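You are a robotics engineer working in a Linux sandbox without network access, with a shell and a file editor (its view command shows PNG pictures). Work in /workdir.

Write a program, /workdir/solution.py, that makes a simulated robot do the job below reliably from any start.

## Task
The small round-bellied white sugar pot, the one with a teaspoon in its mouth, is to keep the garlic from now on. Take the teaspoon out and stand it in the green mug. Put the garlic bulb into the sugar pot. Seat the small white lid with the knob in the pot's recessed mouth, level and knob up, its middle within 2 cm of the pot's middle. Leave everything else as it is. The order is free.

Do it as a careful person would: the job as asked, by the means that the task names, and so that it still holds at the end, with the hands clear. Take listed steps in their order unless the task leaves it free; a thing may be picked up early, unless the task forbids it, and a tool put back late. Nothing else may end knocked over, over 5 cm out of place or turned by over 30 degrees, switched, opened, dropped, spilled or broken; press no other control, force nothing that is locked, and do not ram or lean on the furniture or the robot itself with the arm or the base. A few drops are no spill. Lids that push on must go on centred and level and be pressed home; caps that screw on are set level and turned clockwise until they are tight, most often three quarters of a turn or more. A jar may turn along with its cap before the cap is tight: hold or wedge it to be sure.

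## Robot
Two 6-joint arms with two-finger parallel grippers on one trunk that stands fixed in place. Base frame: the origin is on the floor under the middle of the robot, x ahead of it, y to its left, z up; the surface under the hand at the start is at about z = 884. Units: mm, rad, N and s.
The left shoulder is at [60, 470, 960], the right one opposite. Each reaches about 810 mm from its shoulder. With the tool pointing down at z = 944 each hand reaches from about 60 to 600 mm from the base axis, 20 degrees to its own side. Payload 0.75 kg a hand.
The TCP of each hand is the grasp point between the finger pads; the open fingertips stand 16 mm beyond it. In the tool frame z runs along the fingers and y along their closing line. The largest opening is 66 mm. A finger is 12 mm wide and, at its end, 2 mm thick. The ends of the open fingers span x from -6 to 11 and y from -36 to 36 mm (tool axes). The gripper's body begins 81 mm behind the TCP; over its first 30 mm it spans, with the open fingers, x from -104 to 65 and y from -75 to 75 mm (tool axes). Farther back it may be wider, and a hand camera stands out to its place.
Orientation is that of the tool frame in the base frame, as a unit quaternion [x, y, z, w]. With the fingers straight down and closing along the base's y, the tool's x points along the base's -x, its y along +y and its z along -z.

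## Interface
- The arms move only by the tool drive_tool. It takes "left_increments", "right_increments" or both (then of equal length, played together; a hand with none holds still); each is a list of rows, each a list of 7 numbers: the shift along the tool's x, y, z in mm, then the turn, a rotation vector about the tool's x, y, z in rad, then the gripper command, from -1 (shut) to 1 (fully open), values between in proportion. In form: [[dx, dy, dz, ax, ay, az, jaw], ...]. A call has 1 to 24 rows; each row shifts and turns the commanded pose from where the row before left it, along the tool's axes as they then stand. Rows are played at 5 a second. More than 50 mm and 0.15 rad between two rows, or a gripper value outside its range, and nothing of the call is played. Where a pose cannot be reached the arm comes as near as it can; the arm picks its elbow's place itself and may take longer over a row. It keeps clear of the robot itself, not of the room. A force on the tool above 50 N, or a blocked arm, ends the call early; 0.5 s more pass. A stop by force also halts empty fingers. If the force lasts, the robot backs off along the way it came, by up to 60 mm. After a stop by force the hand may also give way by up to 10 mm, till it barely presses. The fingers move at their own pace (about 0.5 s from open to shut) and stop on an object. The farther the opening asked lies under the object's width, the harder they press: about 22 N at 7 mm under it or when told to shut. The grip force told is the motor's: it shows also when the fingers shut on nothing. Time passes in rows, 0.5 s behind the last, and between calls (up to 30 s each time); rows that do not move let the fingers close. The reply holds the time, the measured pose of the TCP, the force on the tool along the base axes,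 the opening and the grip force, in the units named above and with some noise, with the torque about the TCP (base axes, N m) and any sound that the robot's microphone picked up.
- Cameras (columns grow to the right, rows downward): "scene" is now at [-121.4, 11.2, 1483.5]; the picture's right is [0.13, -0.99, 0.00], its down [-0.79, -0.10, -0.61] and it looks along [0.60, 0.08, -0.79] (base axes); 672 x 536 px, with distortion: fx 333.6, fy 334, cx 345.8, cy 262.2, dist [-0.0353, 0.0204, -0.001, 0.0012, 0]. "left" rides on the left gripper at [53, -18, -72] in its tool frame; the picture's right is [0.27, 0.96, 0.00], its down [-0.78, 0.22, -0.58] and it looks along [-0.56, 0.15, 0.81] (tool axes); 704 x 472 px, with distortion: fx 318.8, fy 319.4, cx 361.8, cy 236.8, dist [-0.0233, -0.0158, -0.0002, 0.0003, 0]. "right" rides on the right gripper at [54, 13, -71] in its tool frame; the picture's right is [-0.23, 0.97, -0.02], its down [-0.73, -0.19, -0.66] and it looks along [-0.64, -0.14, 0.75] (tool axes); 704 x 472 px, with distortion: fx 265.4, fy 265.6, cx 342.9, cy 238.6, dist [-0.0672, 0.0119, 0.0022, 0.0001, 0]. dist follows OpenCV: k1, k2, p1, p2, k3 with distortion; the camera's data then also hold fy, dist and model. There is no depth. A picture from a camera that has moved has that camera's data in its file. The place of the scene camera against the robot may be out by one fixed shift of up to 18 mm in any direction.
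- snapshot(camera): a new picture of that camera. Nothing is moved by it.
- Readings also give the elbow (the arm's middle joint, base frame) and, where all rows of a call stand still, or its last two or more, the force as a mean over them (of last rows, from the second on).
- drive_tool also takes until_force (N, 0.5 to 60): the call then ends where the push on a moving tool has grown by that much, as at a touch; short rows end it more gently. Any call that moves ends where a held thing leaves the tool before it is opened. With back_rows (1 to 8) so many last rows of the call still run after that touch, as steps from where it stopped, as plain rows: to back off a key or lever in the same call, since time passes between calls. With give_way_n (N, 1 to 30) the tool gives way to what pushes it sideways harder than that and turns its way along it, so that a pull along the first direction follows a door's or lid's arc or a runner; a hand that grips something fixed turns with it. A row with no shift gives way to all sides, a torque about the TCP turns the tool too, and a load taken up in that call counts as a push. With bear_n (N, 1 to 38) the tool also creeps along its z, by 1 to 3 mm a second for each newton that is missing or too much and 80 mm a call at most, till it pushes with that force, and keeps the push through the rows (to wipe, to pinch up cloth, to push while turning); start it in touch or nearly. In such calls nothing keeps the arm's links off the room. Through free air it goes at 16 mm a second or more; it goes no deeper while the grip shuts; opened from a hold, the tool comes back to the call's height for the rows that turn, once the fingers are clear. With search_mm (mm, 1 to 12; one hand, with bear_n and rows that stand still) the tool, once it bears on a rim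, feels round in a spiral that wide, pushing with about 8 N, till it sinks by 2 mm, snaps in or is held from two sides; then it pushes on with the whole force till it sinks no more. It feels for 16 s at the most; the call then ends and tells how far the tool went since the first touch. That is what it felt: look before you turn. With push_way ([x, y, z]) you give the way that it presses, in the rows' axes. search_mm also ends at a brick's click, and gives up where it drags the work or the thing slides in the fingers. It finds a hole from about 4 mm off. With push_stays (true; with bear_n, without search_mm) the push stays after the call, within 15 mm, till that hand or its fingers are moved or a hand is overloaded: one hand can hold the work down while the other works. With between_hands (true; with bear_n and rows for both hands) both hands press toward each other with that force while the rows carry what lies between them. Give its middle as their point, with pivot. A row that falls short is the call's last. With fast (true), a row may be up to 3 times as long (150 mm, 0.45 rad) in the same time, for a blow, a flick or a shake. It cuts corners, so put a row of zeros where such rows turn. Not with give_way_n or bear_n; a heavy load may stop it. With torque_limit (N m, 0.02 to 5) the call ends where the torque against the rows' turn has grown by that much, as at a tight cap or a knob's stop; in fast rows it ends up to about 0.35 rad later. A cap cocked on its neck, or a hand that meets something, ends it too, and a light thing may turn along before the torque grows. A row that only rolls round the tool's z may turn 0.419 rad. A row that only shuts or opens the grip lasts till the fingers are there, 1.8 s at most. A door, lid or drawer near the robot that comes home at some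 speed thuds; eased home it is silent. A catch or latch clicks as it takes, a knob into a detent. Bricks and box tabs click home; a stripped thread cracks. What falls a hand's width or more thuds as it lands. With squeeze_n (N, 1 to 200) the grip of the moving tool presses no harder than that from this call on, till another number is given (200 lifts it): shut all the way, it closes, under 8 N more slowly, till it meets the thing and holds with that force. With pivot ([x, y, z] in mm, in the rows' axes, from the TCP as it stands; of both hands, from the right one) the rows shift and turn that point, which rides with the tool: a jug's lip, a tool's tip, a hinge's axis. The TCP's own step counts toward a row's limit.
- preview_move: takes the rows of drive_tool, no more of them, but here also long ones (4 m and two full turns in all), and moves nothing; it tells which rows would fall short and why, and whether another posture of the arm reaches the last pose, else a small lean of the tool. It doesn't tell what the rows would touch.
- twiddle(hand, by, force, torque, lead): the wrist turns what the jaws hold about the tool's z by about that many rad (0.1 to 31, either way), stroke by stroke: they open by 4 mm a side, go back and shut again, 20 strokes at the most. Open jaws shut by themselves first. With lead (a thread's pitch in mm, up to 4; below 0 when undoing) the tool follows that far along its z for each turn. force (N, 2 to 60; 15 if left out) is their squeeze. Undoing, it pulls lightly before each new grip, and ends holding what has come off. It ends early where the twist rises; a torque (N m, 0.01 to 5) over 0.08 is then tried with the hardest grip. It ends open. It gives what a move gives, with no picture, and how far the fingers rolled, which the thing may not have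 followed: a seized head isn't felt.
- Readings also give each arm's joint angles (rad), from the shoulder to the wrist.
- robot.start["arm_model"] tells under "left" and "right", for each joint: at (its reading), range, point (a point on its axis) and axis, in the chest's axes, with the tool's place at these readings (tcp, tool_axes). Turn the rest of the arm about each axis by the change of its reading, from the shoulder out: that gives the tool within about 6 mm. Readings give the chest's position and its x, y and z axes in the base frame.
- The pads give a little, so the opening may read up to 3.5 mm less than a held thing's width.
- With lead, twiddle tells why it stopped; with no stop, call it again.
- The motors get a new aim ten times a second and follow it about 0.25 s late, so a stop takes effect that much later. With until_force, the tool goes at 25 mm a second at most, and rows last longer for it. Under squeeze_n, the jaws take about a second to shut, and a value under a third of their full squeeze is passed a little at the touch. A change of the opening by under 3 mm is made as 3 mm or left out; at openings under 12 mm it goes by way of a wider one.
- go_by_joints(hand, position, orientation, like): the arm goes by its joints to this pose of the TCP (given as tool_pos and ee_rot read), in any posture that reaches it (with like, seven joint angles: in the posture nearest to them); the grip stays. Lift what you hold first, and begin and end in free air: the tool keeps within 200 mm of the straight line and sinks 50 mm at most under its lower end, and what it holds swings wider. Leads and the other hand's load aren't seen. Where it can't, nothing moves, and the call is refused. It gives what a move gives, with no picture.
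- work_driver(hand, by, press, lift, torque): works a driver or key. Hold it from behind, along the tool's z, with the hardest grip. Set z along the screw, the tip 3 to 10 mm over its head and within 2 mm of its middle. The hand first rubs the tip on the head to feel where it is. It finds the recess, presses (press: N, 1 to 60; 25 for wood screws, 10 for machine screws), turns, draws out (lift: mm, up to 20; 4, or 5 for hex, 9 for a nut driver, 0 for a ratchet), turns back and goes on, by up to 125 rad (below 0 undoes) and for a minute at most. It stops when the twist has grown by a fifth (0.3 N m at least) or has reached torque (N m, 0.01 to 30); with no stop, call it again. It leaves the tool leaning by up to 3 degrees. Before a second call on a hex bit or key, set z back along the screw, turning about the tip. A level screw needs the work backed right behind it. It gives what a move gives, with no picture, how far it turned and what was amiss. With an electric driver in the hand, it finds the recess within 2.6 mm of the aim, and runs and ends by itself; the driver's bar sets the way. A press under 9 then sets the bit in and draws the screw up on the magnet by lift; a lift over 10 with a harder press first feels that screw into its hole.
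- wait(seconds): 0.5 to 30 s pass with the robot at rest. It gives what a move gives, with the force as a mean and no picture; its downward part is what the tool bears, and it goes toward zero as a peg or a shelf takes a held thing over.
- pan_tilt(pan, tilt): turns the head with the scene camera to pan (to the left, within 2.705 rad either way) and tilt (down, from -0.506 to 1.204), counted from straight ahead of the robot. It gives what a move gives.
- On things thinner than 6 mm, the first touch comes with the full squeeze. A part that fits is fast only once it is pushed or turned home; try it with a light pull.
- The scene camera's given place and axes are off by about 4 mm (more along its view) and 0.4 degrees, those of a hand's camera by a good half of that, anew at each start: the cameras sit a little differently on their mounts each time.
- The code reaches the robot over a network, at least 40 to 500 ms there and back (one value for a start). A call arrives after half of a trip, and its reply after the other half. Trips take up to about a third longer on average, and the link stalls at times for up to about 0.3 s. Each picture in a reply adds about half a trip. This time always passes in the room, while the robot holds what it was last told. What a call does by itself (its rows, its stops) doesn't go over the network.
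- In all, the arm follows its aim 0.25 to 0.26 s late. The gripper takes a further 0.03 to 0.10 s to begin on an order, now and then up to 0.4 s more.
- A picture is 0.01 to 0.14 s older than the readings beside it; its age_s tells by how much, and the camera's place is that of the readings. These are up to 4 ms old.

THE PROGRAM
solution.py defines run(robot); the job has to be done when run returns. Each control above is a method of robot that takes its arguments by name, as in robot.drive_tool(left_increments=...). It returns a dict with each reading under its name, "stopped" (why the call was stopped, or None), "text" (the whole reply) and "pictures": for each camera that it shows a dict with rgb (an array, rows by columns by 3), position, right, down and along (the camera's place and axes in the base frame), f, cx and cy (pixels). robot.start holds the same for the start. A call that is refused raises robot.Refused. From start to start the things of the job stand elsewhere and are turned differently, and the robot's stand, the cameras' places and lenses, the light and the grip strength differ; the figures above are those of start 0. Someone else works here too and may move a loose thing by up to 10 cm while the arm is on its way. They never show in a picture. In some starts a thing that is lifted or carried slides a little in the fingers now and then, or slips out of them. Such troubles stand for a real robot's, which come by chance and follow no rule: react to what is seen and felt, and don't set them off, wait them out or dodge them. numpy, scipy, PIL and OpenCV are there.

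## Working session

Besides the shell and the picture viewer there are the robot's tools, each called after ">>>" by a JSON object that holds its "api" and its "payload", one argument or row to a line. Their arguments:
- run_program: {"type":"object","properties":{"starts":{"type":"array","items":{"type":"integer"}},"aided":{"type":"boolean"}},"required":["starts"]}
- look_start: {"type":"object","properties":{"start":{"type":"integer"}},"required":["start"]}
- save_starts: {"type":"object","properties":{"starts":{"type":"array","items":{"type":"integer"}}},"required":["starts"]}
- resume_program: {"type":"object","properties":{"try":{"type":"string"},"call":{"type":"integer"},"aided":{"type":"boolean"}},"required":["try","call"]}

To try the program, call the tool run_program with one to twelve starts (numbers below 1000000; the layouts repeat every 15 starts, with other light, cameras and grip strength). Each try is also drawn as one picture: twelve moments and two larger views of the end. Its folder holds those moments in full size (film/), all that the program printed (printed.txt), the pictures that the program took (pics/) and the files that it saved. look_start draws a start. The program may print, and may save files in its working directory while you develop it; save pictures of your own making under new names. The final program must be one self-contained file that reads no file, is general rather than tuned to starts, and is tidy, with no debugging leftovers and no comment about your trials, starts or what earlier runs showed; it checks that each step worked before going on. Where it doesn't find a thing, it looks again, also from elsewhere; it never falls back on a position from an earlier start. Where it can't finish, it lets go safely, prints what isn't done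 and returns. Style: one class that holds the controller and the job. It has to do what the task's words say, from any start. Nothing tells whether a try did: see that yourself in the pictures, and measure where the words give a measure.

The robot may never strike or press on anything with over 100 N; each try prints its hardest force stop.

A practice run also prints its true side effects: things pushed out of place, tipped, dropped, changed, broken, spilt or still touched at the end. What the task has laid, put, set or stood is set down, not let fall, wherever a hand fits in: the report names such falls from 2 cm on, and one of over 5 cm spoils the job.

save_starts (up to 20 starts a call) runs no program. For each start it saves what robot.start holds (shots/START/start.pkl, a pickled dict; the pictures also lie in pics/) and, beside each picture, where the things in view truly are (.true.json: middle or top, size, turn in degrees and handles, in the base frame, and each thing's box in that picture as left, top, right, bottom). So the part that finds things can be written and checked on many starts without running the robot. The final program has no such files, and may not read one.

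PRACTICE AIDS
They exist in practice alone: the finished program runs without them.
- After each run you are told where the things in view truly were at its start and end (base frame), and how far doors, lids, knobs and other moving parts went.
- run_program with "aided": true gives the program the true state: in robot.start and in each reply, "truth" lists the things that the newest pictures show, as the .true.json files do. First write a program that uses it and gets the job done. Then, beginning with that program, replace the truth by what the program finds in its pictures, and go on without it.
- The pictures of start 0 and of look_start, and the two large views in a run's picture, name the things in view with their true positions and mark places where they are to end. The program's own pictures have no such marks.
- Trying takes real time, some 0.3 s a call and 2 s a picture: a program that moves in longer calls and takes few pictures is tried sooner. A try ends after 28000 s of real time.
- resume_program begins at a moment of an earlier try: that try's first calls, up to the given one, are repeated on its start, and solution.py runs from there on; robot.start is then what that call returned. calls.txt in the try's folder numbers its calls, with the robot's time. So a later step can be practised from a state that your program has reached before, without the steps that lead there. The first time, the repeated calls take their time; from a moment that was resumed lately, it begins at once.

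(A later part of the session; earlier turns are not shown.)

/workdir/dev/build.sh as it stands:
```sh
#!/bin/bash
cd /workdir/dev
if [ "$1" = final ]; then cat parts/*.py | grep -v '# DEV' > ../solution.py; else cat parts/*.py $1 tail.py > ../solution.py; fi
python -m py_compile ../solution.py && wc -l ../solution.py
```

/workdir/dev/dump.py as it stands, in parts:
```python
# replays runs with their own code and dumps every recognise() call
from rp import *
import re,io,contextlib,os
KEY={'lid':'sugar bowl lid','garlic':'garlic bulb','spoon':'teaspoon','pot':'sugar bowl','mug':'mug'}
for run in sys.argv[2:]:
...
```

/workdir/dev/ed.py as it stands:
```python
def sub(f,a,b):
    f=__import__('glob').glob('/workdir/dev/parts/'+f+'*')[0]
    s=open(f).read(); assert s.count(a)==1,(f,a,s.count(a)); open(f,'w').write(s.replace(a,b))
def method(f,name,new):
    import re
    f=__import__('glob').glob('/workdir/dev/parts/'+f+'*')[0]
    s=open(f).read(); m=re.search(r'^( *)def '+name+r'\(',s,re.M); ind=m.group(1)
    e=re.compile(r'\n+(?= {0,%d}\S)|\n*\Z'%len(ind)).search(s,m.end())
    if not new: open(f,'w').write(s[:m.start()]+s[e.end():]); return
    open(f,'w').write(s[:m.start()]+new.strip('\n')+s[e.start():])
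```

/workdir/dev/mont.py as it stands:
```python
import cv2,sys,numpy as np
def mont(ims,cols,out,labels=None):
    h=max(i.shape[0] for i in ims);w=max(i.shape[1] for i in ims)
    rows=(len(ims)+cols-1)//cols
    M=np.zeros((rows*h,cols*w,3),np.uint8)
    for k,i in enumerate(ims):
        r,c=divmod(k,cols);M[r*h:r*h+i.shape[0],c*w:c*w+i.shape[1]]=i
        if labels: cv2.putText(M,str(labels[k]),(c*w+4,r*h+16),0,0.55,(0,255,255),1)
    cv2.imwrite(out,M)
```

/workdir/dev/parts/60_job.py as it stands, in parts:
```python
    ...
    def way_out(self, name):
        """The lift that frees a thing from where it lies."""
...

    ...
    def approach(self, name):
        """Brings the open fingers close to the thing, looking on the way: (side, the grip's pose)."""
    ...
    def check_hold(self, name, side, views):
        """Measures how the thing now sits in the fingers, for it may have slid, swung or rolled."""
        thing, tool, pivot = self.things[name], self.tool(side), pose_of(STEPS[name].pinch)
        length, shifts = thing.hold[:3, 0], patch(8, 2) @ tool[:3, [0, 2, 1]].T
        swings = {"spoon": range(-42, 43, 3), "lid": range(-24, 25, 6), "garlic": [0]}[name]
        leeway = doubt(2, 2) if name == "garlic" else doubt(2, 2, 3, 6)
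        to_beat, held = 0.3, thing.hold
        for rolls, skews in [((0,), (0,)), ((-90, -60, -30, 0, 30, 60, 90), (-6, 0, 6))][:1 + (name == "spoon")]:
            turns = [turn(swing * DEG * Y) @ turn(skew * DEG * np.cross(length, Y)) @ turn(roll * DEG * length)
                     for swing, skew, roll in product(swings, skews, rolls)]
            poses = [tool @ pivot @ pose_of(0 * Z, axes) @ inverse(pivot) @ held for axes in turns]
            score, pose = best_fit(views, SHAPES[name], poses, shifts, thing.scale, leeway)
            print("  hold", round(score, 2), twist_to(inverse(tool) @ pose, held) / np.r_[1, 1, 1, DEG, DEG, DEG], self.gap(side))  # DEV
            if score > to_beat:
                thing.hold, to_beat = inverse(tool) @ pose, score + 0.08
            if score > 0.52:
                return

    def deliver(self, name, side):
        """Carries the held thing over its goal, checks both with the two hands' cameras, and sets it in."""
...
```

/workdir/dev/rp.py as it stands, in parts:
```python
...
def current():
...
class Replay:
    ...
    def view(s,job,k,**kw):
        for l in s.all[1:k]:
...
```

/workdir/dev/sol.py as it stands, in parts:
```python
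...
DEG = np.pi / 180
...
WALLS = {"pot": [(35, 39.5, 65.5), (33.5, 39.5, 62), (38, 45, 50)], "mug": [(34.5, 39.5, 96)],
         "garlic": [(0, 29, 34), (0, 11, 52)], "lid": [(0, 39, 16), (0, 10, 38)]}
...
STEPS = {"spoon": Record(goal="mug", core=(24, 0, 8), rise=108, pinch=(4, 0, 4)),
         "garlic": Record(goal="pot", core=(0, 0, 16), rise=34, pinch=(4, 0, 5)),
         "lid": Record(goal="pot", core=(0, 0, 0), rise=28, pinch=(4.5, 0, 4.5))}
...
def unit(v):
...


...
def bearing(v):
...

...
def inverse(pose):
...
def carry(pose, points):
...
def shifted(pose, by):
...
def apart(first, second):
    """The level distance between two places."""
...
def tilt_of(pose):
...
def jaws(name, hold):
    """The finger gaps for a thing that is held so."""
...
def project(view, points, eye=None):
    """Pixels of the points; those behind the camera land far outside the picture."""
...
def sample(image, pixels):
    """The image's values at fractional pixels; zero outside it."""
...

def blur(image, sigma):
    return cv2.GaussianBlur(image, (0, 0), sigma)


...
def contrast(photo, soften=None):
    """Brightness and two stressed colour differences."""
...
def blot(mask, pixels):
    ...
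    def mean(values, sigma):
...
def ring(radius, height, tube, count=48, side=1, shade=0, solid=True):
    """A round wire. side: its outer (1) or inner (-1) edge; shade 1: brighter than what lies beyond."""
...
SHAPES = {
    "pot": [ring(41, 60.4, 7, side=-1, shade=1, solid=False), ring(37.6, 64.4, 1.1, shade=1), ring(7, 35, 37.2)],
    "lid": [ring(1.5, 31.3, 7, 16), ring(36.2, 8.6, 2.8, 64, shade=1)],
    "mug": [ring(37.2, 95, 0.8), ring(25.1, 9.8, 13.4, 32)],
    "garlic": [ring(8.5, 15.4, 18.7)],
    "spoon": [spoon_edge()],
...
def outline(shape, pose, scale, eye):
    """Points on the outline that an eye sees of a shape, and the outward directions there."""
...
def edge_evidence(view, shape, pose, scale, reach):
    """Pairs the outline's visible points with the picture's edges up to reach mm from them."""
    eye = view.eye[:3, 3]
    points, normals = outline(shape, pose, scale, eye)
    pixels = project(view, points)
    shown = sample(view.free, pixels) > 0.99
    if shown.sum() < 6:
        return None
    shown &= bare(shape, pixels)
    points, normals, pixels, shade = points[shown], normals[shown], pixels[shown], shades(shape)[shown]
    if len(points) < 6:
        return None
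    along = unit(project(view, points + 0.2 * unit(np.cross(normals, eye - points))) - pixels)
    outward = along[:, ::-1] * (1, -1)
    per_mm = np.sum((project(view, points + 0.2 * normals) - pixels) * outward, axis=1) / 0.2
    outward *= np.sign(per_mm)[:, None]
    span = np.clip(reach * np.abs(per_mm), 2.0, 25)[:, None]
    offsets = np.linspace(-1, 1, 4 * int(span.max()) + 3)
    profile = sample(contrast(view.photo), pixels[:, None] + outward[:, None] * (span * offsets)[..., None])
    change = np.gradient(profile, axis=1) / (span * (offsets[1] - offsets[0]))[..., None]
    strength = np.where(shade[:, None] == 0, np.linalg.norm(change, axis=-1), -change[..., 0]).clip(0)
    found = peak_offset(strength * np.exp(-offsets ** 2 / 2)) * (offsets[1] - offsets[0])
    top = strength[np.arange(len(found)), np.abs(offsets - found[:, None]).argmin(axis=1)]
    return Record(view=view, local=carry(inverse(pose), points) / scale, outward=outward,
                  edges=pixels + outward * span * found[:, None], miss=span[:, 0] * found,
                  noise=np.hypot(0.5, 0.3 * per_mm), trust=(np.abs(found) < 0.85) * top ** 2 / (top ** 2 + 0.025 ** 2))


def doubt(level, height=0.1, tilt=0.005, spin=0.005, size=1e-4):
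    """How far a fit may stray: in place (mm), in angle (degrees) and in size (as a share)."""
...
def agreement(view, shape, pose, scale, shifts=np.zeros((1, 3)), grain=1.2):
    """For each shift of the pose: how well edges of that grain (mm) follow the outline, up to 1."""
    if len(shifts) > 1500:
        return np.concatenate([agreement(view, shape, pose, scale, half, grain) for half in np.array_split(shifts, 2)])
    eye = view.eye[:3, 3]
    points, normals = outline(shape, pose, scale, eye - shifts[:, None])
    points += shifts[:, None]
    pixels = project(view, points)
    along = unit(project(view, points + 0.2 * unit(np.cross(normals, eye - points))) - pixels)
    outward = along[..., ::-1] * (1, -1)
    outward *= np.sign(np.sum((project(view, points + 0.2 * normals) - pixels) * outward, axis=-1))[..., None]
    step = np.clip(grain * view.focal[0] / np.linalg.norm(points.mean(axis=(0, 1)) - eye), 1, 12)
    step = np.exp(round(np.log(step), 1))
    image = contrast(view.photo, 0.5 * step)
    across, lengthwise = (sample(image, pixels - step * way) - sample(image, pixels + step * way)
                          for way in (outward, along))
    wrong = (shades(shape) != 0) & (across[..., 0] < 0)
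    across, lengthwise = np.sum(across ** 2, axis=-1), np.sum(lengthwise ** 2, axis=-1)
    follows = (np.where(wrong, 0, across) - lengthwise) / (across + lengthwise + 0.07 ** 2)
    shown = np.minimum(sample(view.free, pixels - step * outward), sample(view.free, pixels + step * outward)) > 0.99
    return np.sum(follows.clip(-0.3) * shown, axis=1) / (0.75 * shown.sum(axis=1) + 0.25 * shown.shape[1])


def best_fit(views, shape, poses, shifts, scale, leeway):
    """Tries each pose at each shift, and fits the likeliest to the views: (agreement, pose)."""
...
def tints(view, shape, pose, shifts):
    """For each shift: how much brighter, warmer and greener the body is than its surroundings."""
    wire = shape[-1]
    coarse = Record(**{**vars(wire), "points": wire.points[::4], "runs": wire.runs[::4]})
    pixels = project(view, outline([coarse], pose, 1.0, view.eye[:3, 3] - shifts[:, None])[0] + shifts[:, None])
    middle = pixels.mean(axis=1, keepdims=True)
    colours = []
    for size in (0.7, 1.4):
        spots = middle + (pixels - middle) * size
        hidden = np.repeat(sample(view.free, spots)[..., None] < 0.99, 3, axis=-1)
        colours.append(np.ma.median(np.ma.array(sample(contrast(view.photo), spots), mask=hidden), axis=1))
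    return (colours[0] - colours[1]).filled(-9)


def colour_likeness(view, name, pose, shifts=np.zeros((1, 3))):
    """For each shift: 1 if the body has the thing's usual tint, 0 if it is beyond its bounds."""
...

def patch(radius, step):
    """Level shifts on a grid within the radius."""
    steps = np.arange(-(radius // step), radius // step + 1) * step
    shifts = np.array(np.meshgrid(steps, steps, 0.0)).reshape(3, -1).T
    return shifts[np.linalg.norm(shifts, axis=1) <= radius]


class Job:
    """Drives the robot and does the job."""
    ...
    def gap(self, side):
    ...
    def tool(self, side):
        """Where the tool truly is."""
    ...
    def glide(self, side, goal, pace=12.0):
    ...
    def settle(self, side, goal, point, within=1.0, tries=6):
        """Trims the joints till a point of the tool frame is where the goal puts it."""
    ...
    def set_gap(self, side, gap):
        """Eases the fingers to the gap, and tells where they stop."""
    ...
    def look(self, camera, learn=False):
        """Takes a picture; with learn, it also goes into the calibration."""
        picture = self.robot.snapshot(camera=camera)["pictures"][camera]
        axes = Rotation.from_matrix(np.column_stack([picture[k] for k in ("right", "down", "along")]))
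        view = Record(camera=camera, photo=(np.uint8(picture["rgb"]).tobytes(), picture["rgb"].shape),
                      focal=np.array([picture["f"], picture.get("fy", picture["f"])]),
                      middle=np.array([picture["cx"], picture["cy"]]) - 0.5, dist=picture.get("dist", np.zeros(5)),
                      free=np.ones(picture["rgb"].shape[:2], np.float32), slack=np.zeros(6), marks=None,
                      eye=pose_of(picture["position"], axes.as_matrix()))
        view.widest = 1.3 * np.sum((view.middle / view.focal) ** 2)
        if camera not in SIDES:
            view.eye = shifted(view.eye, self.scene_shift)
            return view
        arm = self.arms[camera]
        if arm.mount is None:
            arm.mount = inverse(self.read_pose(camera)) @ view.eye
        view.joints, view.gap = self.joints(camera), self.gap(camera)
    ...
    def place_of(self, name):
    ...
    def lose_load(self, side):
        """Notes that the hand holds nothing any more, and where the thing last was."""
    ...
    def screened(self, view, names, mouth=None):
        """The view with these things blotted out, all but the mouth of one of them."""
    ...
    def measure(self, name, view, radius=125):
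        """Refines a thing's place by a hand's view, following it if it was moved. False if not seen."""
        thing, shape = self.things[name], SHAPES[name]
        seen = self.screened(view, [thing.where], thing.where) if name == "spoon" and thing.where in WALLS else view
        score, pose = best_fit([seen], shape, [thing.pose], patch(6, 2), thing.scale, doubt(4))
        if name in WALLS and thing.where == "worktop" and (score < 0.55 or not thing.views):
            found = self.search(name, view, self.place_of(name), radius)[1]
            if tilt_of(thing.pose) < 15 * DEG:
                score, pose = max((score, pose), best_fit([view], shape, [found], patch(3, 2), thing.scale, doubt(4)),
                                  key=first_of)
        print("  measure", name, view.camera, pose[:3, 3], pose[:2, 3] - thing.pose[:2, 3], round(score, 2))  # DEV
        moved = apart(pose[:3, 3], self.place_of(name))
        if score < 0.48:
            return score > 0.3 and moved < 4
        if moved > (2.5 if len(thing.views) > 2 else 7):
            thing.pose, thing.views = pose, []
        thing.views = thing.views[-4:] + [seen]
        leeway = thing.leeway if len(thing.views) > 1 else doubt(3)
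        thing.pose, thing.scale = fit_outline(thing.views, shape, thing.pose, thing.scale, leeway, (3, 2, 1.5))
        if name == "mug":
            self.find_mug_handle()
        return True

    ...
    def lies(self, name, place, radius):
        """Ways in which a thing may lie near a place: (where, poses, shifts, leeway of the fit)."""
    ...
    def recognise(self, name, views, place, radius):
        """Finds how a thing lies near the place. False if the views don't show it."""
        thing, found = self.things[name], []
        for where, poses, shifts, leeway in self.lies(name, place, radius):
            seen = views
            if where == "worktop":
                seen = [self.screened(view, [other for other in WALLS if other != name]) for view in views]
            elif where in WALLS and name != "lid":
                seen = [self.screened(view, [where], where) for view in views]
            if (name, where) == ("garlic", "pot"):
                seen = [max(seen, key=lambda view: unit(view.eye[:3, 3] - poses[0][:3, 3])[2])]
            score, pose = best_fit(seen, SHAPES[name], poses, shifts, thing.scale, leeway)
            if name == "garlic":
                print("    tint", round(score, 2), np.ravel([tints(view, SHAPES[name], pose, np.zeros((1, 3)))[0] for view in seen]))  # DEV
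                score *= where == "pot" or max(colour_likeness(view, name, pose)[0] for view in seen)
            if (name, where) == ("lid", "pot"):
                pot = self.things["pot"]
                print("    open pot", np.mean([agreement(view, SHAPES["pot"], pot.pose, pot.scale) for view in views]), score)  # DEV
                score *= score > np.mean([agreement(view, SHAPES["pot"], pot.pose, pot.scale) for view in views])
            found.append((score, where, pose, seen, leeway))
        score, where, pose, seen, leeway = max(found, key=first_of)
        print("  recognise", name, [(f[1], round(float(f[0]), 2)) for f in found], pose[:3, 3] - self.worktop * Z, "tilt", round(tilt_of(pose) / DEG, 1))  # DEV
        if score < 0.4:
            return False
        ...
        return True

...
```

```bash
cd /workdir/dev; cat > cs.py <<'E'
from rp import *
S=current();D=S.DEG
def load(f):
    st,name,vs,place,radius,T=pickle.load(open(f,'rb'));j=S.Job.__new__(S.Job);vars(j).update(st)
    for v in vs: v.free=np.float32(v.free)
    return j,name,vs,place,radius,T
def is_true(j,pose,T):
    t=T['teaspoon'];off=np.r_[j.place_of('pot')[:2]-T['sugar bowl']['centre'][:2],j.worktop-T['sugar bowl']['foot_top_z'][0]]
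    d=S.carry(pose,(0,0,7))-off-t['centre'];a=(S.bearing(pose[:,0])/D-t['yaw']+90)%180-90
    return np.linalg.norm(d)<12 and (abs(a)<15 or abs(pose[2,0])>.5),np.linalg.norm(d)
E
cat > cs1.py <<'E'
from cs import *
out=[]
F=sorted(glob.glob('cases/spoon*'))[int(sys.argv[1])::2]
for f in F:
    j,name,vs,place,radius,T=load(f);res=[]
    for where,poses,shifts,leeway in j.lies(name,place,radius):
        seen=vs
        if where=='worktop': seen=[j.screened(v,list(S.WALLS)) for v in vs]
        elif where in S.WALLS: seen=[j.screened(v,[where],where) for v in vs]
        sc,pose=S.best_fit(seen,S.SHAPES[name],poses,shifts,j.things[name].scale,leeway)
        res.append((where,sc,pose))
    out.append((f,res))
pickle.dump(out,open(f'cs1_{sys.argv[1]}.pkl','wb'))
E
(timeout 570 python cs1.py 0 & timeout 570 python cs1.py 1; wait)
cat > cs2.py <<'E'
from cs import *
W=S.SHAPES['spoon'][0]
def part(m): return [S.Record(**{**vars(W),'points':W.points[m],'runs':W.runs[m]})]
H,B=part(W.points[:,0]<22),part(W.points[:,0]>22)
for f,res in sorted(pickle.load(open('cs1_0.pkl','rb'))+pickle.load(open('cs1_1.pkl','rb')),key=lambda r:r[0]):
    j,name,vs,place,radius,T=load(f);s=j.things[name].scale
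    for where,sc,pose in res:
        ok,d=is_true(j,pose,T)
        if not(ok or sc>0.35): continue
        if ok and where=='rim' and sc>0.62: continue
        seen=vs
        if where=='worktop': seen=[j.screened(v,list(S.WALLS)) for v in vs]
        elif where in S.WALLS: seen=[j.screened(v,[where],where) for v in vs]
        print(f[12:-4].replace('start',''),where[:4],'T' if ok else '-',round(d),round(sc,2),'h',*[int(100*S.agreement(v,H,pose,s)[0]) for v in seen],'b',*[int(100*S.agreement(v,B,pose,s)[0]) for v in seen],'d',*[int(np.linalg.norm(v.eye[:3,3]-pose[:3,3])) for v in seen])
E
python cs2.py
```

```text
015_5_050 pot - 30 0.36 h 9 58 57 b -9 29 27 d 153 181 162
017_15_080 pot - 26 0.37 h 63 22 -2 b 66 62 7 d 241 242 244
017_15_106 pot - 26 0.41 h 64 14 0 b 77 80 0 d 238 238 236
017_15_149 mug T 5 0.63 h 78 68 82 b 41 -3 0 d 223 250 248
017_17_101 work T 2 0.56 h 64 40 56 b 48 66 58 d 278 278 216
017_17_134 mug T 2 0.49 h 74 37 36 b 76 43 0 d 224 242 245
017_20_050 pot - 32 0.36 h 8 48 65 b -8 29 51 d 163 182 172
017_20_050 rim T 1 0.61 h 60 57 71 b 67 49 58 d 154 156 155
017_20_124 work T 1 0.59 h 49 56 61 b 78 65 45 d 296 286 281
017_21_050 pot - 27 0.35 h 19 50 53 b -11 22 47 d 157 172 167
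017_21_050 rim T 0 0.61 h 46 59 71 b 60 67 61 d 153 153 154
017_21_076 pot T 1 0.58 h 64 62 58 b 57 46 33 d 241 247 254
017_21_076 rim - 13 0.5 h 66 63 53 b 48 19 16 d 217 227 238
017_21_098 pot T 2 0.49 h 59 56 32 b 47 42 0 d 242 249 252
017_23_076 pot - 27 0.37 h 54 33 27 b 55 18 -1 d 230 216 216
017_23_136 mug T 2 0.68 h 54 79 85 b 69 9 0 d 236 252 256
017_26_079 work T 12 0.26 h 31 14 19 b 49 24 23 d 300 305 285
017_26_085 work T 1 0.58 h 46 65 63 b 55 51 52 d 199 208 206
017_26_115 work T 3 0.6 h 78 67 51 b 59 35 52 d 263 235 220
017_26_149 mug T 2 0.59 h 67 81 58 b 33 36 0 d 233 255 246
019_30_050 pot - 26 0.37 h 0 65 28 b 11 20 61 d 134 139 146
019_30_079 work T 1 0.42 h 87 46 12 b 36 31 17 d 321 339 344
019_30_079 rim - 82 0.37 h 31 54 31 b 32 42 27 d 246 256 265
019_32_075 rim - 155 0.38 h 39 31 72 b 15 15 26 d 241 259 269
019_32_083 work T 2 0.65 h 76 64 67 b 44 50 76 d 213 243 252
019_34_076 pot T 2 0.34 h 48 31 37 b 44 16 0 d 239 243 208
019_34_085 work - 170 0.58 h 76 76 73 b 15 18 36 d 333 356 365
019_34_103 work - 191 0.67 h 74 71 86 b 26 0 43 d 280 248 325
019_34_143 work - 198 0.63 h 72 82 80 b 14 39 41 d 196 254 245
019_34_155 work - 197 0.57 h 61 71 63 b 24 47 49 d 223 203 227
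019_35_050 pot - 31 0.41 h 17 65 64 b -9 34 42 d 153 182 161
019_35_076 work T 2 0.59 h 41 77 70 b 50 57 45 d 290 237 268
019_38_076 work T 2 0.63 h 72 55 60 b 81 56 56 d 279 275 278
019_38_105 work T 6 0.63 h 62 63 64 b 68 61 57 d 249 198 224
019_38_105 rim - 133 0.38 h 22 43 55 b 16 44 0 d 244 243 268
019_39_091 pot T 5 0.36 h 47 32 42 b 25 22 18 d 237 248 251
019_39_091 rim - 50 0.36 h 34 35 55 b 10 23 22 d 246 279 284
019_39_099 work - 130 0.39 h 52 40 50 b 26 11 17 d 187 191 194
019_39_099 pot - 17 0.39 h 47 48 35 b 45 0 0 d 196 230 266
019_39_099 rim - 18 0.36 h 35 30 64 b 24 18 26 d 201 243 278
019_39_105 pot T 3 0.57 h 76 64 43 b 63 52 23 d 268 252 260
019_39_105 rim - 40 0.37 h 36 45 40 b 25 15 42 d 261 263 279
019_41_079 work T 4 0.44 h 27 59 39 b 43 49 55 d 284 292 273
019_43_078 pot T 2 0.36 h 64 18 22 b 46 23 0 d 242 254 215
019_43_078 rim - 52 0.37 h 35 44 54 b 11 12 0 d 249 286 251
019_43_087 work - 229 0.4 h 43 65 53 b 13 2 32 d 197 234 240
019_43_100 work - 183 0.48 h 53 70 42 b 24 1 32 d 214 201 205
019_43_112 work - 147 0.43 h 54 45 48 b 30 31 32 d 211 207 216
019_43_128 work - 163 0.48 h 69 40 53 b 41 33 24 d 200 191 181
019_43_149 work - 187 0.46 h 63 62 40 b -6 16 8 d 197 183 181
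019_43_179 work - 196 0.43 h 48 68 36 b -6 10 29 d 194 185 178
019_43_208 work - 212 0.4 h 43 64 32 b 21 9 22 d 194 183 178
019_43_219 work - 244 0.41 h 29 67 42 b 35 3 16 d 208 185 181
019_43_237 work - 220 0.43 h 46 57 51 b 28 15 34 d 204 214 206
```

```bash
cd /workdir/dev; cat > cs3.py <<'E'
from cs import *
ims=[]
for tag in sys.argv[2:]:
    f=glob.glob('cases/spoon_'+tag.replace('_','_start',1)+'*')[0]
    j,name,vs,place,radius,T=load(f);s=j.things[name].scale
    for where,poses,shifts,leeway in j.lies(name,place,radius):
        if where!=sys.argv[1]: continue
        seen=[j.screened(v,[where],where) for v in vs] if where in S.WALLS else vs
        sc,pose=S.best_fit(seen,S.SHAPES[name],poses,shifts,s,leeway);print(tag,round(sc,2),pose[2,:3],{k:T['teaspoon'][k] for k in('tilt','yaw')},S.bearing(pose[:,0])/D)
        for v in seen:
            px=S.project(v,S.outline(S.SHAPES[name],pose,s,v.eye[:3,3])[0]);c=px.mean(0);K=4;M=np.array([[K,0,260-K*c[0]],[0,K,170-K*c[1]]])
            i=cv2.warpAffine(img(v),M,(520,340),flags=cv2.INTER_CUBIC)
            for p,ok in zip(px,S.sample(v.free,px)): cv2.circle(i,tuple(np.int32(M@np.r_[p,1]).tolist()),1,(0,255,255) if ok>.99 else (0,0,255),-1)
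            ims.append(i)
mont(ims,3,'m0.png',list(range(len(ims))))
E
python cs3.py pot 019_34_076 019_43_078 019_39_091
```

```text
019_34_076 0.34 [-0.79 -0.09  0.61] {'tilt': 51, 'yaw': -108.0} -109.09698545290097
019_43_078 0.36 [-0.71 -0.01  0.7 ] {'tilt': 44, 'yaw': -99.0} -96.98907738867892
019_39_091 0.36 [-0.74 -0.    0.68] {'tilt': 47, 'yaw': -66.0} -70.86294628558944
```

View /workdir/dev/m0.png

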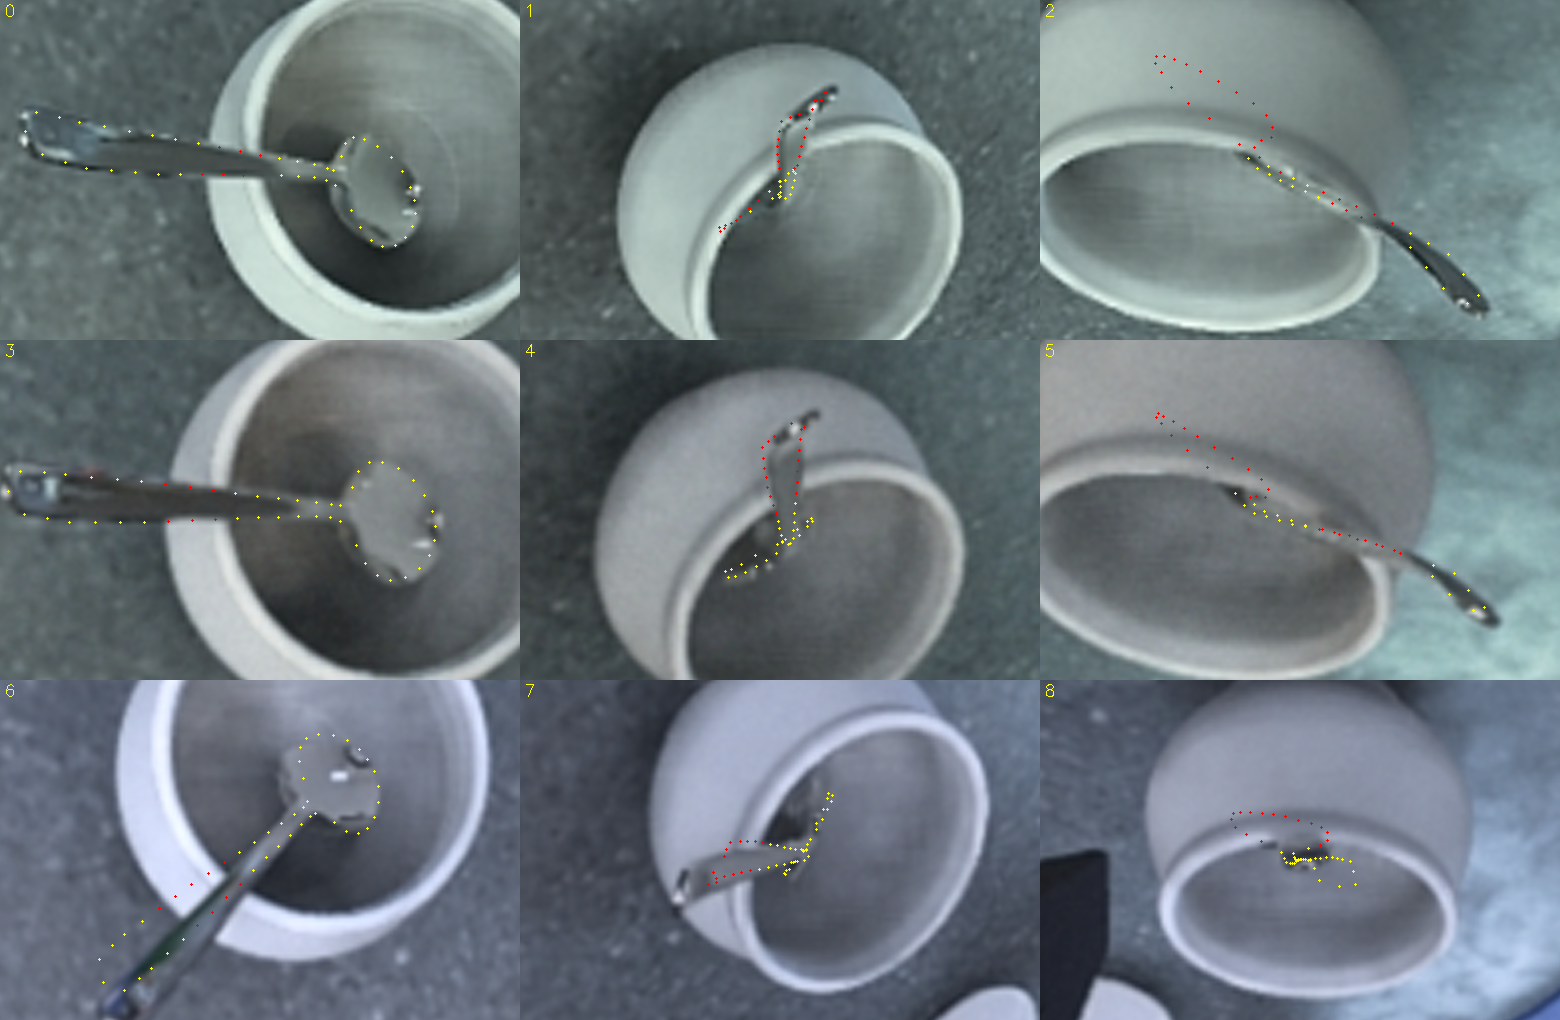

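```bash
cd /workdir/dev; python - <<'E'
from ed import *
sub('10','''def blur(image, sigma):''','''def altered(record, **changes):
    return Record(**{**vars(record), **changes})


def in_sight(view, points, pixels):
    """Which points are not blotted out, nor hidden under the rim of the vessel that the view looks into."""
    shown = sample(view.free, pixels) > 0.99
    if view.mouth is None:
        return shown
    middle, radius = view.mouth
    rays, depth = view.eye[:3, 3] - points, middle[2] - points[..., 2:]
    exits = points + rays * depth / rays[..., 2:]
    return shown & ((depth[..., 0] < 0) | (np.linalg.norm(exits - middle, axis=-1) < radius))


def blur(image, sigma):''')
sub('20','''    shown = sample(view.free, pixels) > 0.99
    if shown.sum() < 6:''','''    shown = in_sight(view, points, pixels)
    if shown.sum() < 6:''')
sub('20','''    shown = np.minimum(sample(view.free, pixels - step * outward), sample(view.free, pixels + step * outward)) > 0.99
''','''    shown = in_sight(view, points, pixels + step * outward) & (sample(view.free, pixels - step * outward) > 0.99)
''')
sub('20','''Record(**{**vars(wire), "points": wire.points[::4], "runs": wire.runs[::4]})''','''altered(wire, points=wire.points[::4], runs=wire.runs[::4])''')
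sub('30','''slack=np.zeros(6), marks=None,
                      eye=''','''slack=np.zeros(6), marks=None,
                      mouth=None, eye=''')
method('50','screened','''
    def screened(self, view, names):
        """The view with these things blotted out."""
        outside, eye = np.ones_like(view.free), view.eye[:3, 3]
        for name in names:
            thing = self.things[name]
            if thing.where == "worktop" and carry(inverse(view.eye), self.place_of(name))[2] > 60:
                blot(outside, project(view, outline(SHAPES[name], thing.pose, thing.scale, eye)[0]))
        return altered(view, free=view.free * cv2.erode(outside, None))

    def looking_into(self, view, vessel):
        """The view, for a thing that stands inside the vessel."""
        inner, _, top = self.things[vessel].scale * np.array(WALLS[vessel][0])
        return altered(view, mouth=(self.place_of(vessel) + top * Z, inner - 2))
''')
sub('50','self.screened(view, [thing.where], thing.where) if','self.looking_into(view, thing.where) if')
sub('50','[self.screened(view, [where], where) for view in views]','[self.looking_into(view, where) for view in views]')
E
sed -i 's/j.screened(v,\[where\],where)/j.looking_into(v,where)/' cs1.py cs2.py cs3.py
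sed -i 's/v.free=np.float32(v.free)/v.free=np.float32(v.free);v.mouth=None/' cs.py
(timeout 570 python cs1.py 0 & sleep 2; timeout 570 python cs1.py 1; wait)
cat > cs2.py <<'E'
from cs import *
def uneven(view,pose):
    sides=S.sample(S.contrast(view.photo,2),S.project(view,S.carry(pose,[[(x,y,6) for x in range(-60,61,10)] for y in(-22,22)])))
    return np.median(np.linalg.norm(sides[0]-sides[1],axis=-1))
R={}
for f,res in sorted(pickle.load(open('cs1_0.pkl','rb'))+pickle.load(open('cs1_1.pkl','rb')),key=lambda r:r[0]):
    j,name,vs,place,radius,T=load(f);s=j.things[name].scale
    for where,sc,pose in res:
        ok,d=is_true(j,pose,T)
        if not(ok or (sc>0.3 and sc==max(r[1] for r in res))): continue
        R.setdefault((where,bool(ok)),[]).append(f[14:-4].replace('start','')+':%d'%(100*sc)+('/%.2f'%np.median([uneven(v,pose) for v in vs]) if where=='worktop' else ''))
for k in sorted(R): print(k,*R[k])
E
python cs2.py
```

```text
('mug', True) 7_15_149:66 7_17_134:43 7_23_136:67 7_26_149:60
('pot', True) 7_21_076:57 7_21_098:46 9_34_076:43 9_39_091:41 9_39_099:45 9_39_105:58 9_43_078:45
('rim', False) 9_32_075:38
('rim', True) 5_0_050:70 5_4_050:66 5_5_050:68 7_15_050:69 7_15_080:74 7_15_106:70 7_17_050:63 7_17_077:68 7_20_050:61 7_20_075:65 7_20_099:71 7_21_050:60 7_23_050:62 7_23_076:64 7_23_102:64 7_26_050:65 9_30_050:64 9_32_050:63 9_34_050:63 9_35_050:63 9_38_050:67 9_39_050:69 9_41_050:64 9_43_050:63
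('worktop', False) 9_34_085:57/1.26 9_34_103:66/1.18 9_34_143:62/1.33 9_34_155:56/1.35 9_43_087:40/0.28 9_43_100:47/0.21 9_43_112:43/0.31 9_43_128:47/0.31 9_43_149:45/0.36 9_43_179:42/0.35 9_43_208:40/0.33 9_43_219:40/0.35 9_43_237:43/0.37
('worktop', True) 7_17_101:55/0.10 7_20_124:58/0.36 7_26_079:25/0.11 7_26_085:57/0.08 7_26_115:60/0.04 9_30_079:41/0.33 9_32_083:65/0.11 9_35_076:58/0.20 9_38_076:63/0.18 9_38_105:63/0.12 9_41_079:44/0.13
```

```bash
cd /workdir/dev; cat > cs4.py <<'E'
from cs import *
W=S.SHAPES['spoon'][0]
def part(m): return [S.altered(W,points=W.points[m],runs=W.runs[m])]
H,B=part(W.points[:,0]<22),part(W.points[:,0]>22)
R={}
for f,res in sorted(pickle.load(open('cs1_0.pkl','rb'))+pickle.load(open('cs1_1.pkl','rb')),key=lambda r:r[0]):
    j,name,vs,place,radius,T=load(f);s=j.things[name].scale
    where,sc,pose=res[0];ok,d=is_true(j,pose,T)
    if not(ok or sc>0.3): continue
    seen=[j.screened(v,list(S.WALLS)) for v in vs]
    sl=np.mean([S.agreement(v,S.SHAPES['spoon'],pose,s,np.outer([-140,-110,-80,80,110,140],pose[:3,0])) for v in seen],0)
    print(f[14:-4].replace('start',''),'T' if ok else '-',int(100*sc),'bowl',int(100*np.mean([S.agreement(v,B,pose,s) for v in seen])),np.int_(100*sl))
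E
python cs4.py
```

```text
7_17_101 T 55 bowl 57 [ 6  1  1 14  9  0]
7_20_124 T 58 bowl 63 [ 3 -1  3 17  9  0]
7_26_079 T 25 bowl 32 [ 0  4  2 11 10  0]
7_26_085 T 57 bowl 53 [ 0 -1  5  9  8 -1]
7_26_115 T 60 bowl 49 [ 3  2  2 15  9 -2]
9_30_079 T 41 bowl 28 [ 1  3  0  6  4 -2]
9_32_083 T 65 bowl 57 [ 2  4  7 14 11  0]
9_34_085 - 57 bowl 23 [29 42 42 13  5  2]
9_34_103 - 66 bowl 23 [ 7 11 14 10  4  3]
9_34_143 - 62 bowl 31 [ 7  9 21 12 10  0]
9_34_155 - 56 bowl 40 [ 3 10 12  9  1 -6]
9_35_076 T 58 bowl 51 [ 1  0  4 12  8 -1]
9_38_076 T 63 bowl 64 [24 22 20  8  7  2]
9_38_105 T 63 bowl 62 [ 0  4 10  4  4  0]
9_39_099 - 38 bowl 18 [23 31 39  5  7  4]
9_39_105 - 32 bowl 3 [0 2 5 6 2 1]
9_41_079 T 44 bowl 49 [ 7  5  3 12  0  4]
9_43_087 - 40 bowl 16 [19 10 11 27 18 13]
9_43_100 - 47 bowl 19 [29 30 25 24 21 18]
9_43_112 - 43 bowl 31 [27 36 37 23 22 12]
9_43_128 - 47 bowl 33 [32 34 35 27 27 24]
9_43_149 - 45 bowl 6 [34 38 41 17  9  0]
9_43_179 - 42 bowl 11 [29 39 37 19  9  0]
9_43_208 - 40 bowl 18 [33 38 39 19  7  0]
9_43_219 - 40 bowl 18 [19 27 33 12  3  0]
9_43_237 - 43 bowl 26 [ 8 13 21 25 25 22]
```

```bash
cd /workdir/dev; python - <<'E'
from ed import *
sub('20','''def patch(radius, step):''','''def spoon_likeness(view, pose, scale):
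    """Tells a lying spoon from a long edge: its bowl shows, and the ground is alike on both sides of it."""
    wire = SHAPES["spoon"][0]
    bowl = wire.points[:, 0] > 22
    flanks = carry(pose, [[(x, y, 6) for x in range(-60, 61, 10)] for y in (-22, 22)])
    left, right = sample(contrast(view.photo, 2), project(view, flanks))
    return (agreement(view, [altered(wire, points=wire.points[bowl], runs=wire.runs[bowl])], pose, scale)[0]
            - max(np.median(np.linalg.norm(left - right, axis=1)) - 0.5, 0))


def patch(radius, step):''')
method('50','recognise','''
    def credence(self, name, where, pose, views, score):
        """An outline's agreement, corrected for what else may look like the thing in that place."""
        pot = self.things["pot"]
        if (name, where) == ("garlic", "worktop"):
            return score * max(colour_likeness(view, name, pose)[0] for view in views)
        if (name, where) == ("spoon", "worktop"):
            return min(score, np.mean([spoon_likeness(view, pose, self.things[name].scale) for view in views]))
        if (name, where) == ("lid", "pot"):
            return score * (score > np.mean([agreement(view, SHAPES["pot"], pot.pose, pot.scale) for view in views]))
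        if name == "spoon":
            return score * (0.85 if where == "rim" else 1.15)
        if name == "garlic": print("    tint", round(score, 2), np.ravel([tints(view, SHAPES[name], pose, np.zeros((1, 3)))[0] for view in views]))  # DEV
        return score

    def recognise(self, name, views, place, radius):
        """Finds how a thing lies near the place. False if the views don't show it."""
        thing, found = self.things[name], []
        for where, poses, shifts, leeway in self.lies(name, place, radius):
            seen = views
            if where == "worktop":
                seen = [self.screened(view, [other for other in WALLS if other != name]) for view in views]
            elif where in WALLS and name != "lid":
                seen = [self.looking_into(view, where) for view in views]
            if (name, where) == ("garlic", "pot"):
                seen = [max(seen, key=lambda view: unit(view.eye[:3, 3] - poses[0][:3, 3])[2])]
            score, pose = best_fit(seen, SHAPES[name], poses, shifts, thing.scale, leeway)
            found.append((self.credence(name, where, pose, seen, score), where, pose, seen, leeway))
        score, where, pose, seen, leeway = max(found, key=first_of)
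        print("  recognise", name, [(f[1], round(float(f[0]), 2)) for f in found], pose[:3, 3] - self.worktop * Z, "tilt", round(tilt_of(pose) / DEG, 1))  # DEV
        if score < 0.4:
            return False
        thing.where, thing.pose, thing.views, thing.leeway = where, pose, seen, leeway
        return True
''')
E
grep -n "def pick_up" -A24 parts/60_job.py; (timeout 500 python dump.py garlic 018_start6[0-3] > mc1.txt 2>&1 & timeout 500 python dump.py garlic 018_start6[4-7] > mc2.txt 2>&1; wait); cat mc1.txt mc2.txt
```

```text
145:    def pick_up(self, name):
146-        thing = self.things[name]
147-        side, pose = self.approach(name)
148-        gaps, lift = jaws(name, inverse(pose) @ thing.pose), self.way_out(name)
149-        thing.where = None
150-        self.glide(side, shifted(pose, 5 * Z), 8)
151-        self.settle(side, pose, STEPS[name].pinch)
152-        felt = gaps.least < self.set_gap(side, 0) < gaps.width + 6
153-        print("  gap", self.gap(side))  # DEV
154-        # A spoon that has rolled onto its faces is too thin to be felt, so the camera has to tell.
155-        if felt or name == "spoon":
156-            thing.where, thing.hold = side, inverse(self.tool(side)) @ thing.pose
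157-            self.glide(side, shifted(pose, lift), 8)
158-            if felt or agreement(self.look(side), SHAPES[name], thing.pose, thing.scale, patch(6, 1.5)).max() < 0.4:
159-                return side
160-            self.glide(side, pose, 8)
161-            self.lose_load(side)
162-        raise RuntimeError(f"the fingers missed the {name}")
163-
164-    def check_hold(self, name, side, views):
165-        """Measures how the thing now sits in the fingers, for it may have slid, swung or rolled."""
166-        thing, tool, pivot = self.things[name], self.tool(side), pose_of(STEPS[name].pinch)
167-        length, shifts = thing.hold[:3, 0], patch(8, 2) @ tool[:3, [0, 2, 1]].T
168-        swings = {"spoon": range(-42, 43, 3), "lid": range(-24, 25, 6), "garlic": [0]}[name]
169-        leeway = doubt(2, 2) if name == "garlic" else doubt(2, 2, 3, 6)
018_start60 1 165 165
018_start61 1 156 156
018_start62 1 161 161
018_start63 1 152 152
018_start64 1 147 147
018_start65 1 160 160
018_start66 1 164 164
018_start67 1 211 211
```

```bash
cd /workdir/dev; python - <<'E'
from ed import *
method('60','pick_up','''
    def pick_up(self, name):
        """Grips the thing and lifts it free, and tells with which hand."""
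        thing = self.things[name]
        side, pose = self.approach(name)
        gaps, lift = jaws(name, inverse(pose) @ thing.pose), self.way_out(name)
        thing.where = None
        self.glide(side, shifted(pose, 5 * Z), 8)
        self.settle(side, pose, STEPS[name].pinch)
        felt = gaps.least < self.set_gap(side, 0) < gaps.width + 6
        print("  gap", self.gap(side))  # DEV
        # A spoon that has rolled onto its faces is too thin to be felt, so the camera has to tell.
        if felt or name == "spoon":
            thing.where, thing.hold = side, inverse(self.tool(side)) @ thing.pose
            self.glide(side, shifted(pose, lift), 8)
            if felt or self.came_along(name, side):
                return side
            self.glide(side, pose, 8)
            self.lose_load(side)
        raise RuntimeError(f"the fingers missed the {name}")

    def came_along(self, name, side):
        """Whether the thing is gone from where it lay, and shows in the fingers."""
        thing, view = self.things[name], self.look(side)
        stayed = agreement(view, SHAPES[name], thing.pose, thing.scale, patch(6, 1.5)).max()
        return stayed < 0.4 and self.check_hold(name, side, [view])
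''')
sub('60','''may have slid, swung or rolled."""''','''may have slid, swung or rolled. False if unseen."""''')
sub('60','''            if score > 0.52:
                return
''','''            if score > 0.52:
                break
        return thing.hold is not held
''')
E
cat > cs5.py <<'E'
from cs import *
import io,contextlib
for f in sorted(glob.glob('cases/*')):
    j,name,vs,place,radius,T=load(f);pot=j.place_of('pot')
    if name=='spoon' and S.apart(np.array(T['teaspoon']['centre']),pot)<45: continue
    if not all(S.sample(v.free,S.project(v,pot[None]+50*S.Z))[0]>.9 for v in vs[:1]): continue
    o=io.StringIO()
    with contextlib.redirect_stdout(o):
        for n in('garlic','lid'): j.recognise(n,vs,pot,0)
    import re
    print(f[6:-4],re.findall(r"'pot', ([-\d.]+)",o.getvalue()),re.findall(r'tint (.*)',o.getvalue()))
E
python cs5.py
```

```text
garlic_018_start60_124 ['0.51', '0.0'] ['0.51 [-0.38  0.27  0.01]']
garlic_018_start61_117 ['0.65', '0.0'] ['0.65 [-0.59  0.21  0.  ]']
garlic_018_start62_120 ['0.65', '0.0'] ['0.65 [-0.16  0.17 -0.02]']
garlic_018_start63_119 ['0.59', '0.0'] ['0.59 [-0.51  0.28 -0.01]']
garlic_018_start64_114 ['0.63', '0.0'] ['0.63 [-0.59  0.23 -0.01]']
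garlic_018_start65_116 ['0.6', '0.0'] ['0.6 [-0.66  0.27  0.02]']
garlic_018_start66_124 ['0.6', '0.0'] ['0.6 [-0.85  0.23 -0.01]']
garlic_018_start67_176 ['0.57', '0.0'] ['0.57 [-0.53  0.24  0.  ]']
spoon_017_start17_101 ['0.0', '0.47'] ['0.0 [-9. -9. -9.]']
spoon_017_start17_134 ['0.0', '0.0'] ['0.0 [-9. -9. -9.]']
spoon_017_start20_124 ['0.25', '0.0'] ['0.25 [0.03 0.01 0.  ]']
spoon_017_start23_136 ['0.0', '0.0'] ['0.0 [-9. -9. -9.]']
spoon_017_start26_079 ['0.05', '0.0'] ['0.05 [-0.02 -0.01 -0.  ]']
spoon_017_start26_085 ['0.06', '0.61'] ['0.06 [ 0.01 -0.    0.  ]']
spoon_017_start26_115 ['0.12', '0.0'] ['0.12 [ 0.04  0.   -0.  ]']
spoon_017_start26_149 ['0.0', '0.34'] ['0.0 [-9. -9. -9.]']
spoon_019_start30_079 ['0.13', '0.0'] ['0.13 [-0.14  0.12 -0.  ]']
spoon_019_start32_075 ['0.16', '0.0'] ['0.16 [-0.21 -0.01  0.  ]']
spoon_019_start35_076 ['0.11', '0.0'] ['0.11 [-0.25  0.04 -0.01]']
spoon_019_start38_105 ['0.15', '0.65'] ['0.15 [0.25 0.01 0.  ]']
spoon_019_start41_079 ['0.15', '0.0'] ['0.15 [0.02 0.   0.  ]']
```

```bash
cd /workdir/dev; (timeout 500 python dump.py lid 018_start6[0-3] 015 > mc1.txt 2>&1 & timeout 500 python dump.py lid 017 014_start[45] > mc2.txt 2>&1; wait)
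cat > cs6.py <<'E'
from cs import *
for f in sorted(glob.glob('cases/*')):
    j,name,vs,place,radius,T=load(f);pot=j.place_of('pot');P=j.things['pot']
    if name=='spoon' and S.apart(np.array(T['teaspoon']['centre']),pot)<45: continue
    where,poses,shifts,leeway=list(j.lies('lid',pot,0))[1]
    s=j.things['lid'].scale
    sc,pose=S.best_fit(vs,S.SHAPES['lid'],poses,shifts,s,leeway)
    on=np.array(T['sugar bowl lid']['centre'])-T['sugar bowl']['centre']
    if sc<0.35 and on[2]<20: continue
    op=S.best_fit(vs,S.SHAPES['pot'],[P.pose],S.patch(6,2),P.scale,S.doubt(3,1))[0]
    kn=np.mean([S.agreement(v,S.SHAPES['lid'][:1],pose,s) for v in vs])
    dk=[np.median(S.sample(S.contrast(v.photo),S.project(v,S.carry(pose,s*S.ring(20,12,0).points)))[:,0])-np.median(S.sample(S.contrast(v.photo),S.project(v,S.carry(pose,s*S.ring(37,10,0).points)))[:,0]) for v in vs]
    print(f[6:-4].replace('start',''),'ON' if on[2]>20 else '--',T['sugar bowl lid']['tilt'],'lid',int(100*sc),'pot',int(100*op),'knob',int(100*kn),np.array(dk))
E
python cs6.py
```

```text
garlic_018_60_124 -- 0 lid 66 pot 84 knob 6 [-1.09 -0.82 -0.68]
garlic_018_61_117 -- 0 lid 75 pot 86 knob 22 [-1.1 -0.8 -0.7]
garlic_018_62_120 -- 0 lid 70 pot 86 knob 9 [-0.9  -0.72 -0.62]
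garlic_018_63_119 -- 0 lid 64 pot 81 knob 6 [-0.94 -0.68 -0.74]
garlic_018_64_114 -- 0 lid 75 pot 86 knob 11 [-1.07 -0.76 -0.67]
garlic_018_65_116 -- 0 lid 69 pot 85 knob 4 [-1.09 -0.78 -0.65]
garlic_018_66_124 -- 0 lid 74 pot 87 knob 11 [-0.88 -0.8  -0.72]
garlic_018_67_176 -- 0 lid 76 pot 87 knob 22 [-1.21 -0.83 -0.68]Traceback (most recent call last):
  File "/workdir/dev/cs6.py", line 7, in <module>
    sc,pose=S.best_fit(vs,S.SHAPES['lid'],poses,shifts,s,leeway)
            ~~~~~~~~~~^^^^^^^^^^^^^^^^^^^^^^^^^^^^^^^^^^^^^^^^^^
  File "/workdir/dev/sol.py", line 478, in best_fit
    scores += agreement(view, shape, pose, scale, tried, 2.2)
              ~~~~~~~~~^^^^^^^^^^^^^^^^^^^^^^^^^^^^^^^^^^^^^^
  File "/workdir/dev/sol.py", line 462, in agreement
    image = contrast(view.photo, 0.5 * step)
                     ^^^^^^^^^^
AttributeError: 'types.SimpleNamespace' object has no attribute 'photo'
```

```bash
cd /workdir/dev; rm cases/*_014_*; sed -i "s#glob.glob('cases/\*')#glob.glob('cases/[ls]*')#" cs6.py; python cs6.py
```

```text
lid_015_0_129 -- 0 lid 41 pot 40 knob 0 [ 0.   -0.04 -0.01]
lid_015_0_184 -- 0 lid 42 pot 38 knob -2 [ 0.   -0.04 -0.01]
lid_015_0_319 -- 0 lid 35 pot 31 knob 16 [0.   0.02 0.07]
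lid_015_0_353 -- 0 lid 51 pot 47 knob 6 [-0.06 -1.36 -0.09]
lid_015_0_381 -- 0 lid 52 pot 47 knob 8 [-0.07 -1.2  -0.08]
lid_015_0_457 -- 0 lid 41 pot 40 knob -2 [ 0.   -0.02 -0.01]
lid_017_15_210 -- 0 lid 52 pot 47 knob 3 [-0.18 -0.02 -0.16]
lid_017_15_237 -- 0 lid 55 pot 50 knob 0 [-0.11 -0.01 -0.18]
lid_017_17_219 -- 0 lid 57 pot 62 knob 12 [-0.76  0.   -0.17]
lid_017_17_242 -- 0 lid 69 pot 71 knob 7 [-0.89  0.   -0.57]
lid_017_17_279 ON 2 lid 79 pot 50 knob 33 [-0.   -0.    0.02]
lid_017_23_198 -- 0 lid 72 pot 70 knob -5 [-0.83 -1.18 -0.15]
lid_017_23_222 -- 0 lid 70 pot 73 knob 15 [-0.89 -0.52  0.18]
lid_017_26_213 -- 0 lid 42 pot 47 knob 4 [ 0.   -0.73  0.04]
lid_017_26_239 -- 0 lid 62 pot 67 knob -4 [-0.98 -0.82  0.  ]
lid_017_26_270 ON 2 lid 80 pot 47 knob 35 [0.01 0.01 0.01]
lid_018_60_163 ON 2 lid 81 pot 46 knob 34 [-0.01  0.   -0.01]
lid_018_61_154 ON 2 lid 76 pot 48 knob 33 [0.02 0.03 0.02]
lid_018_62_159 ON 2 lid 80 pot 45 knob 40 [-0.01 -0.   -0.  ]
lid_018_63_150 ON 2 lid 82 pot 50 knob 39 [0.   0.01 0.01]
spoon_017_15_149 -- 0 lid 63 pot 66 knob 9 [-0.04 -0.33 -0.23]
spoon_017_17_101 -- 0 lid 46 pot 42 knob 14 [-0.32  0.    2.38]
spoon_017_20_124 -- 0 lid 60 pot 68 knob 0 [-0.44 -0.49 -0.42]
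spoon_017_23_136 -- 0 lid 45 pot 54 knob 6 [-0.49  0.    2.39]
spoon_017_26_079 -- 0 lid 43 pot 47 knob 12 [-0.29 -0.2  -0.02]
spoon_017_26_085 -- 0 lid 61 pot 58 knob 7 [-0.2  -1.6  -0.22]
spoon_017_26_115 -- 0 lid 37 pot 45 knob 7 [-0.28 -0.22  0.14]
spoon_019_30_079 -- 0 lid 68 pot 79 knob 8 [-0.42 -0.32 -0.3 ]
spoon_019_32_075 -- 0 lid 75 pot 82 knob 14 [-0.86 -0.55 -0.52]
spoon_019_35_076 -- 0 lid 69 pot 73 knob 4 [-0.5  -0.35 -0.44]
spoon_019_38_076 -- 0 lid 51 pot 61 knob 2 [-0.51 -0.34 -1.29]
spoon_019_38_105 -- 0 lid 64 pot 69 knob 19 [-0.43 -0.32 -0.1 ]
spoon_019_41_079 -- 0 lid 41 pot 46 knob 12 [-0.3  -0.2  -0.03]
```

```bash
cd /workdir/dev; python - <<'E'
from ed import *
sub('50','''            return score * (score > np.mean([agreement(view, SHAPES["pot"], pot.pose, pot.scale) for view in views]))
''','''            open_mouth = best_fit(views, SHAPES["pot"], [pot.pose], patch(6, 2), pot.scale, doubt(3, 1))[0]
            return score * (score > open_mouth + 0.12)
''')
sub('50','''        if name == "garlic": print("    tint", round(score, 2), np.ravel([tints(view, SHAPES[name], pose, np.zeros((1, 3)))[0] for view in views]))  # DEV
''','')
E
./build.sh x3.py; python -m pyflakes ../solution.py 2>&1 | head -3
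```

```text
1503 ../solution.py
python3.13: No module named pyflakes
```

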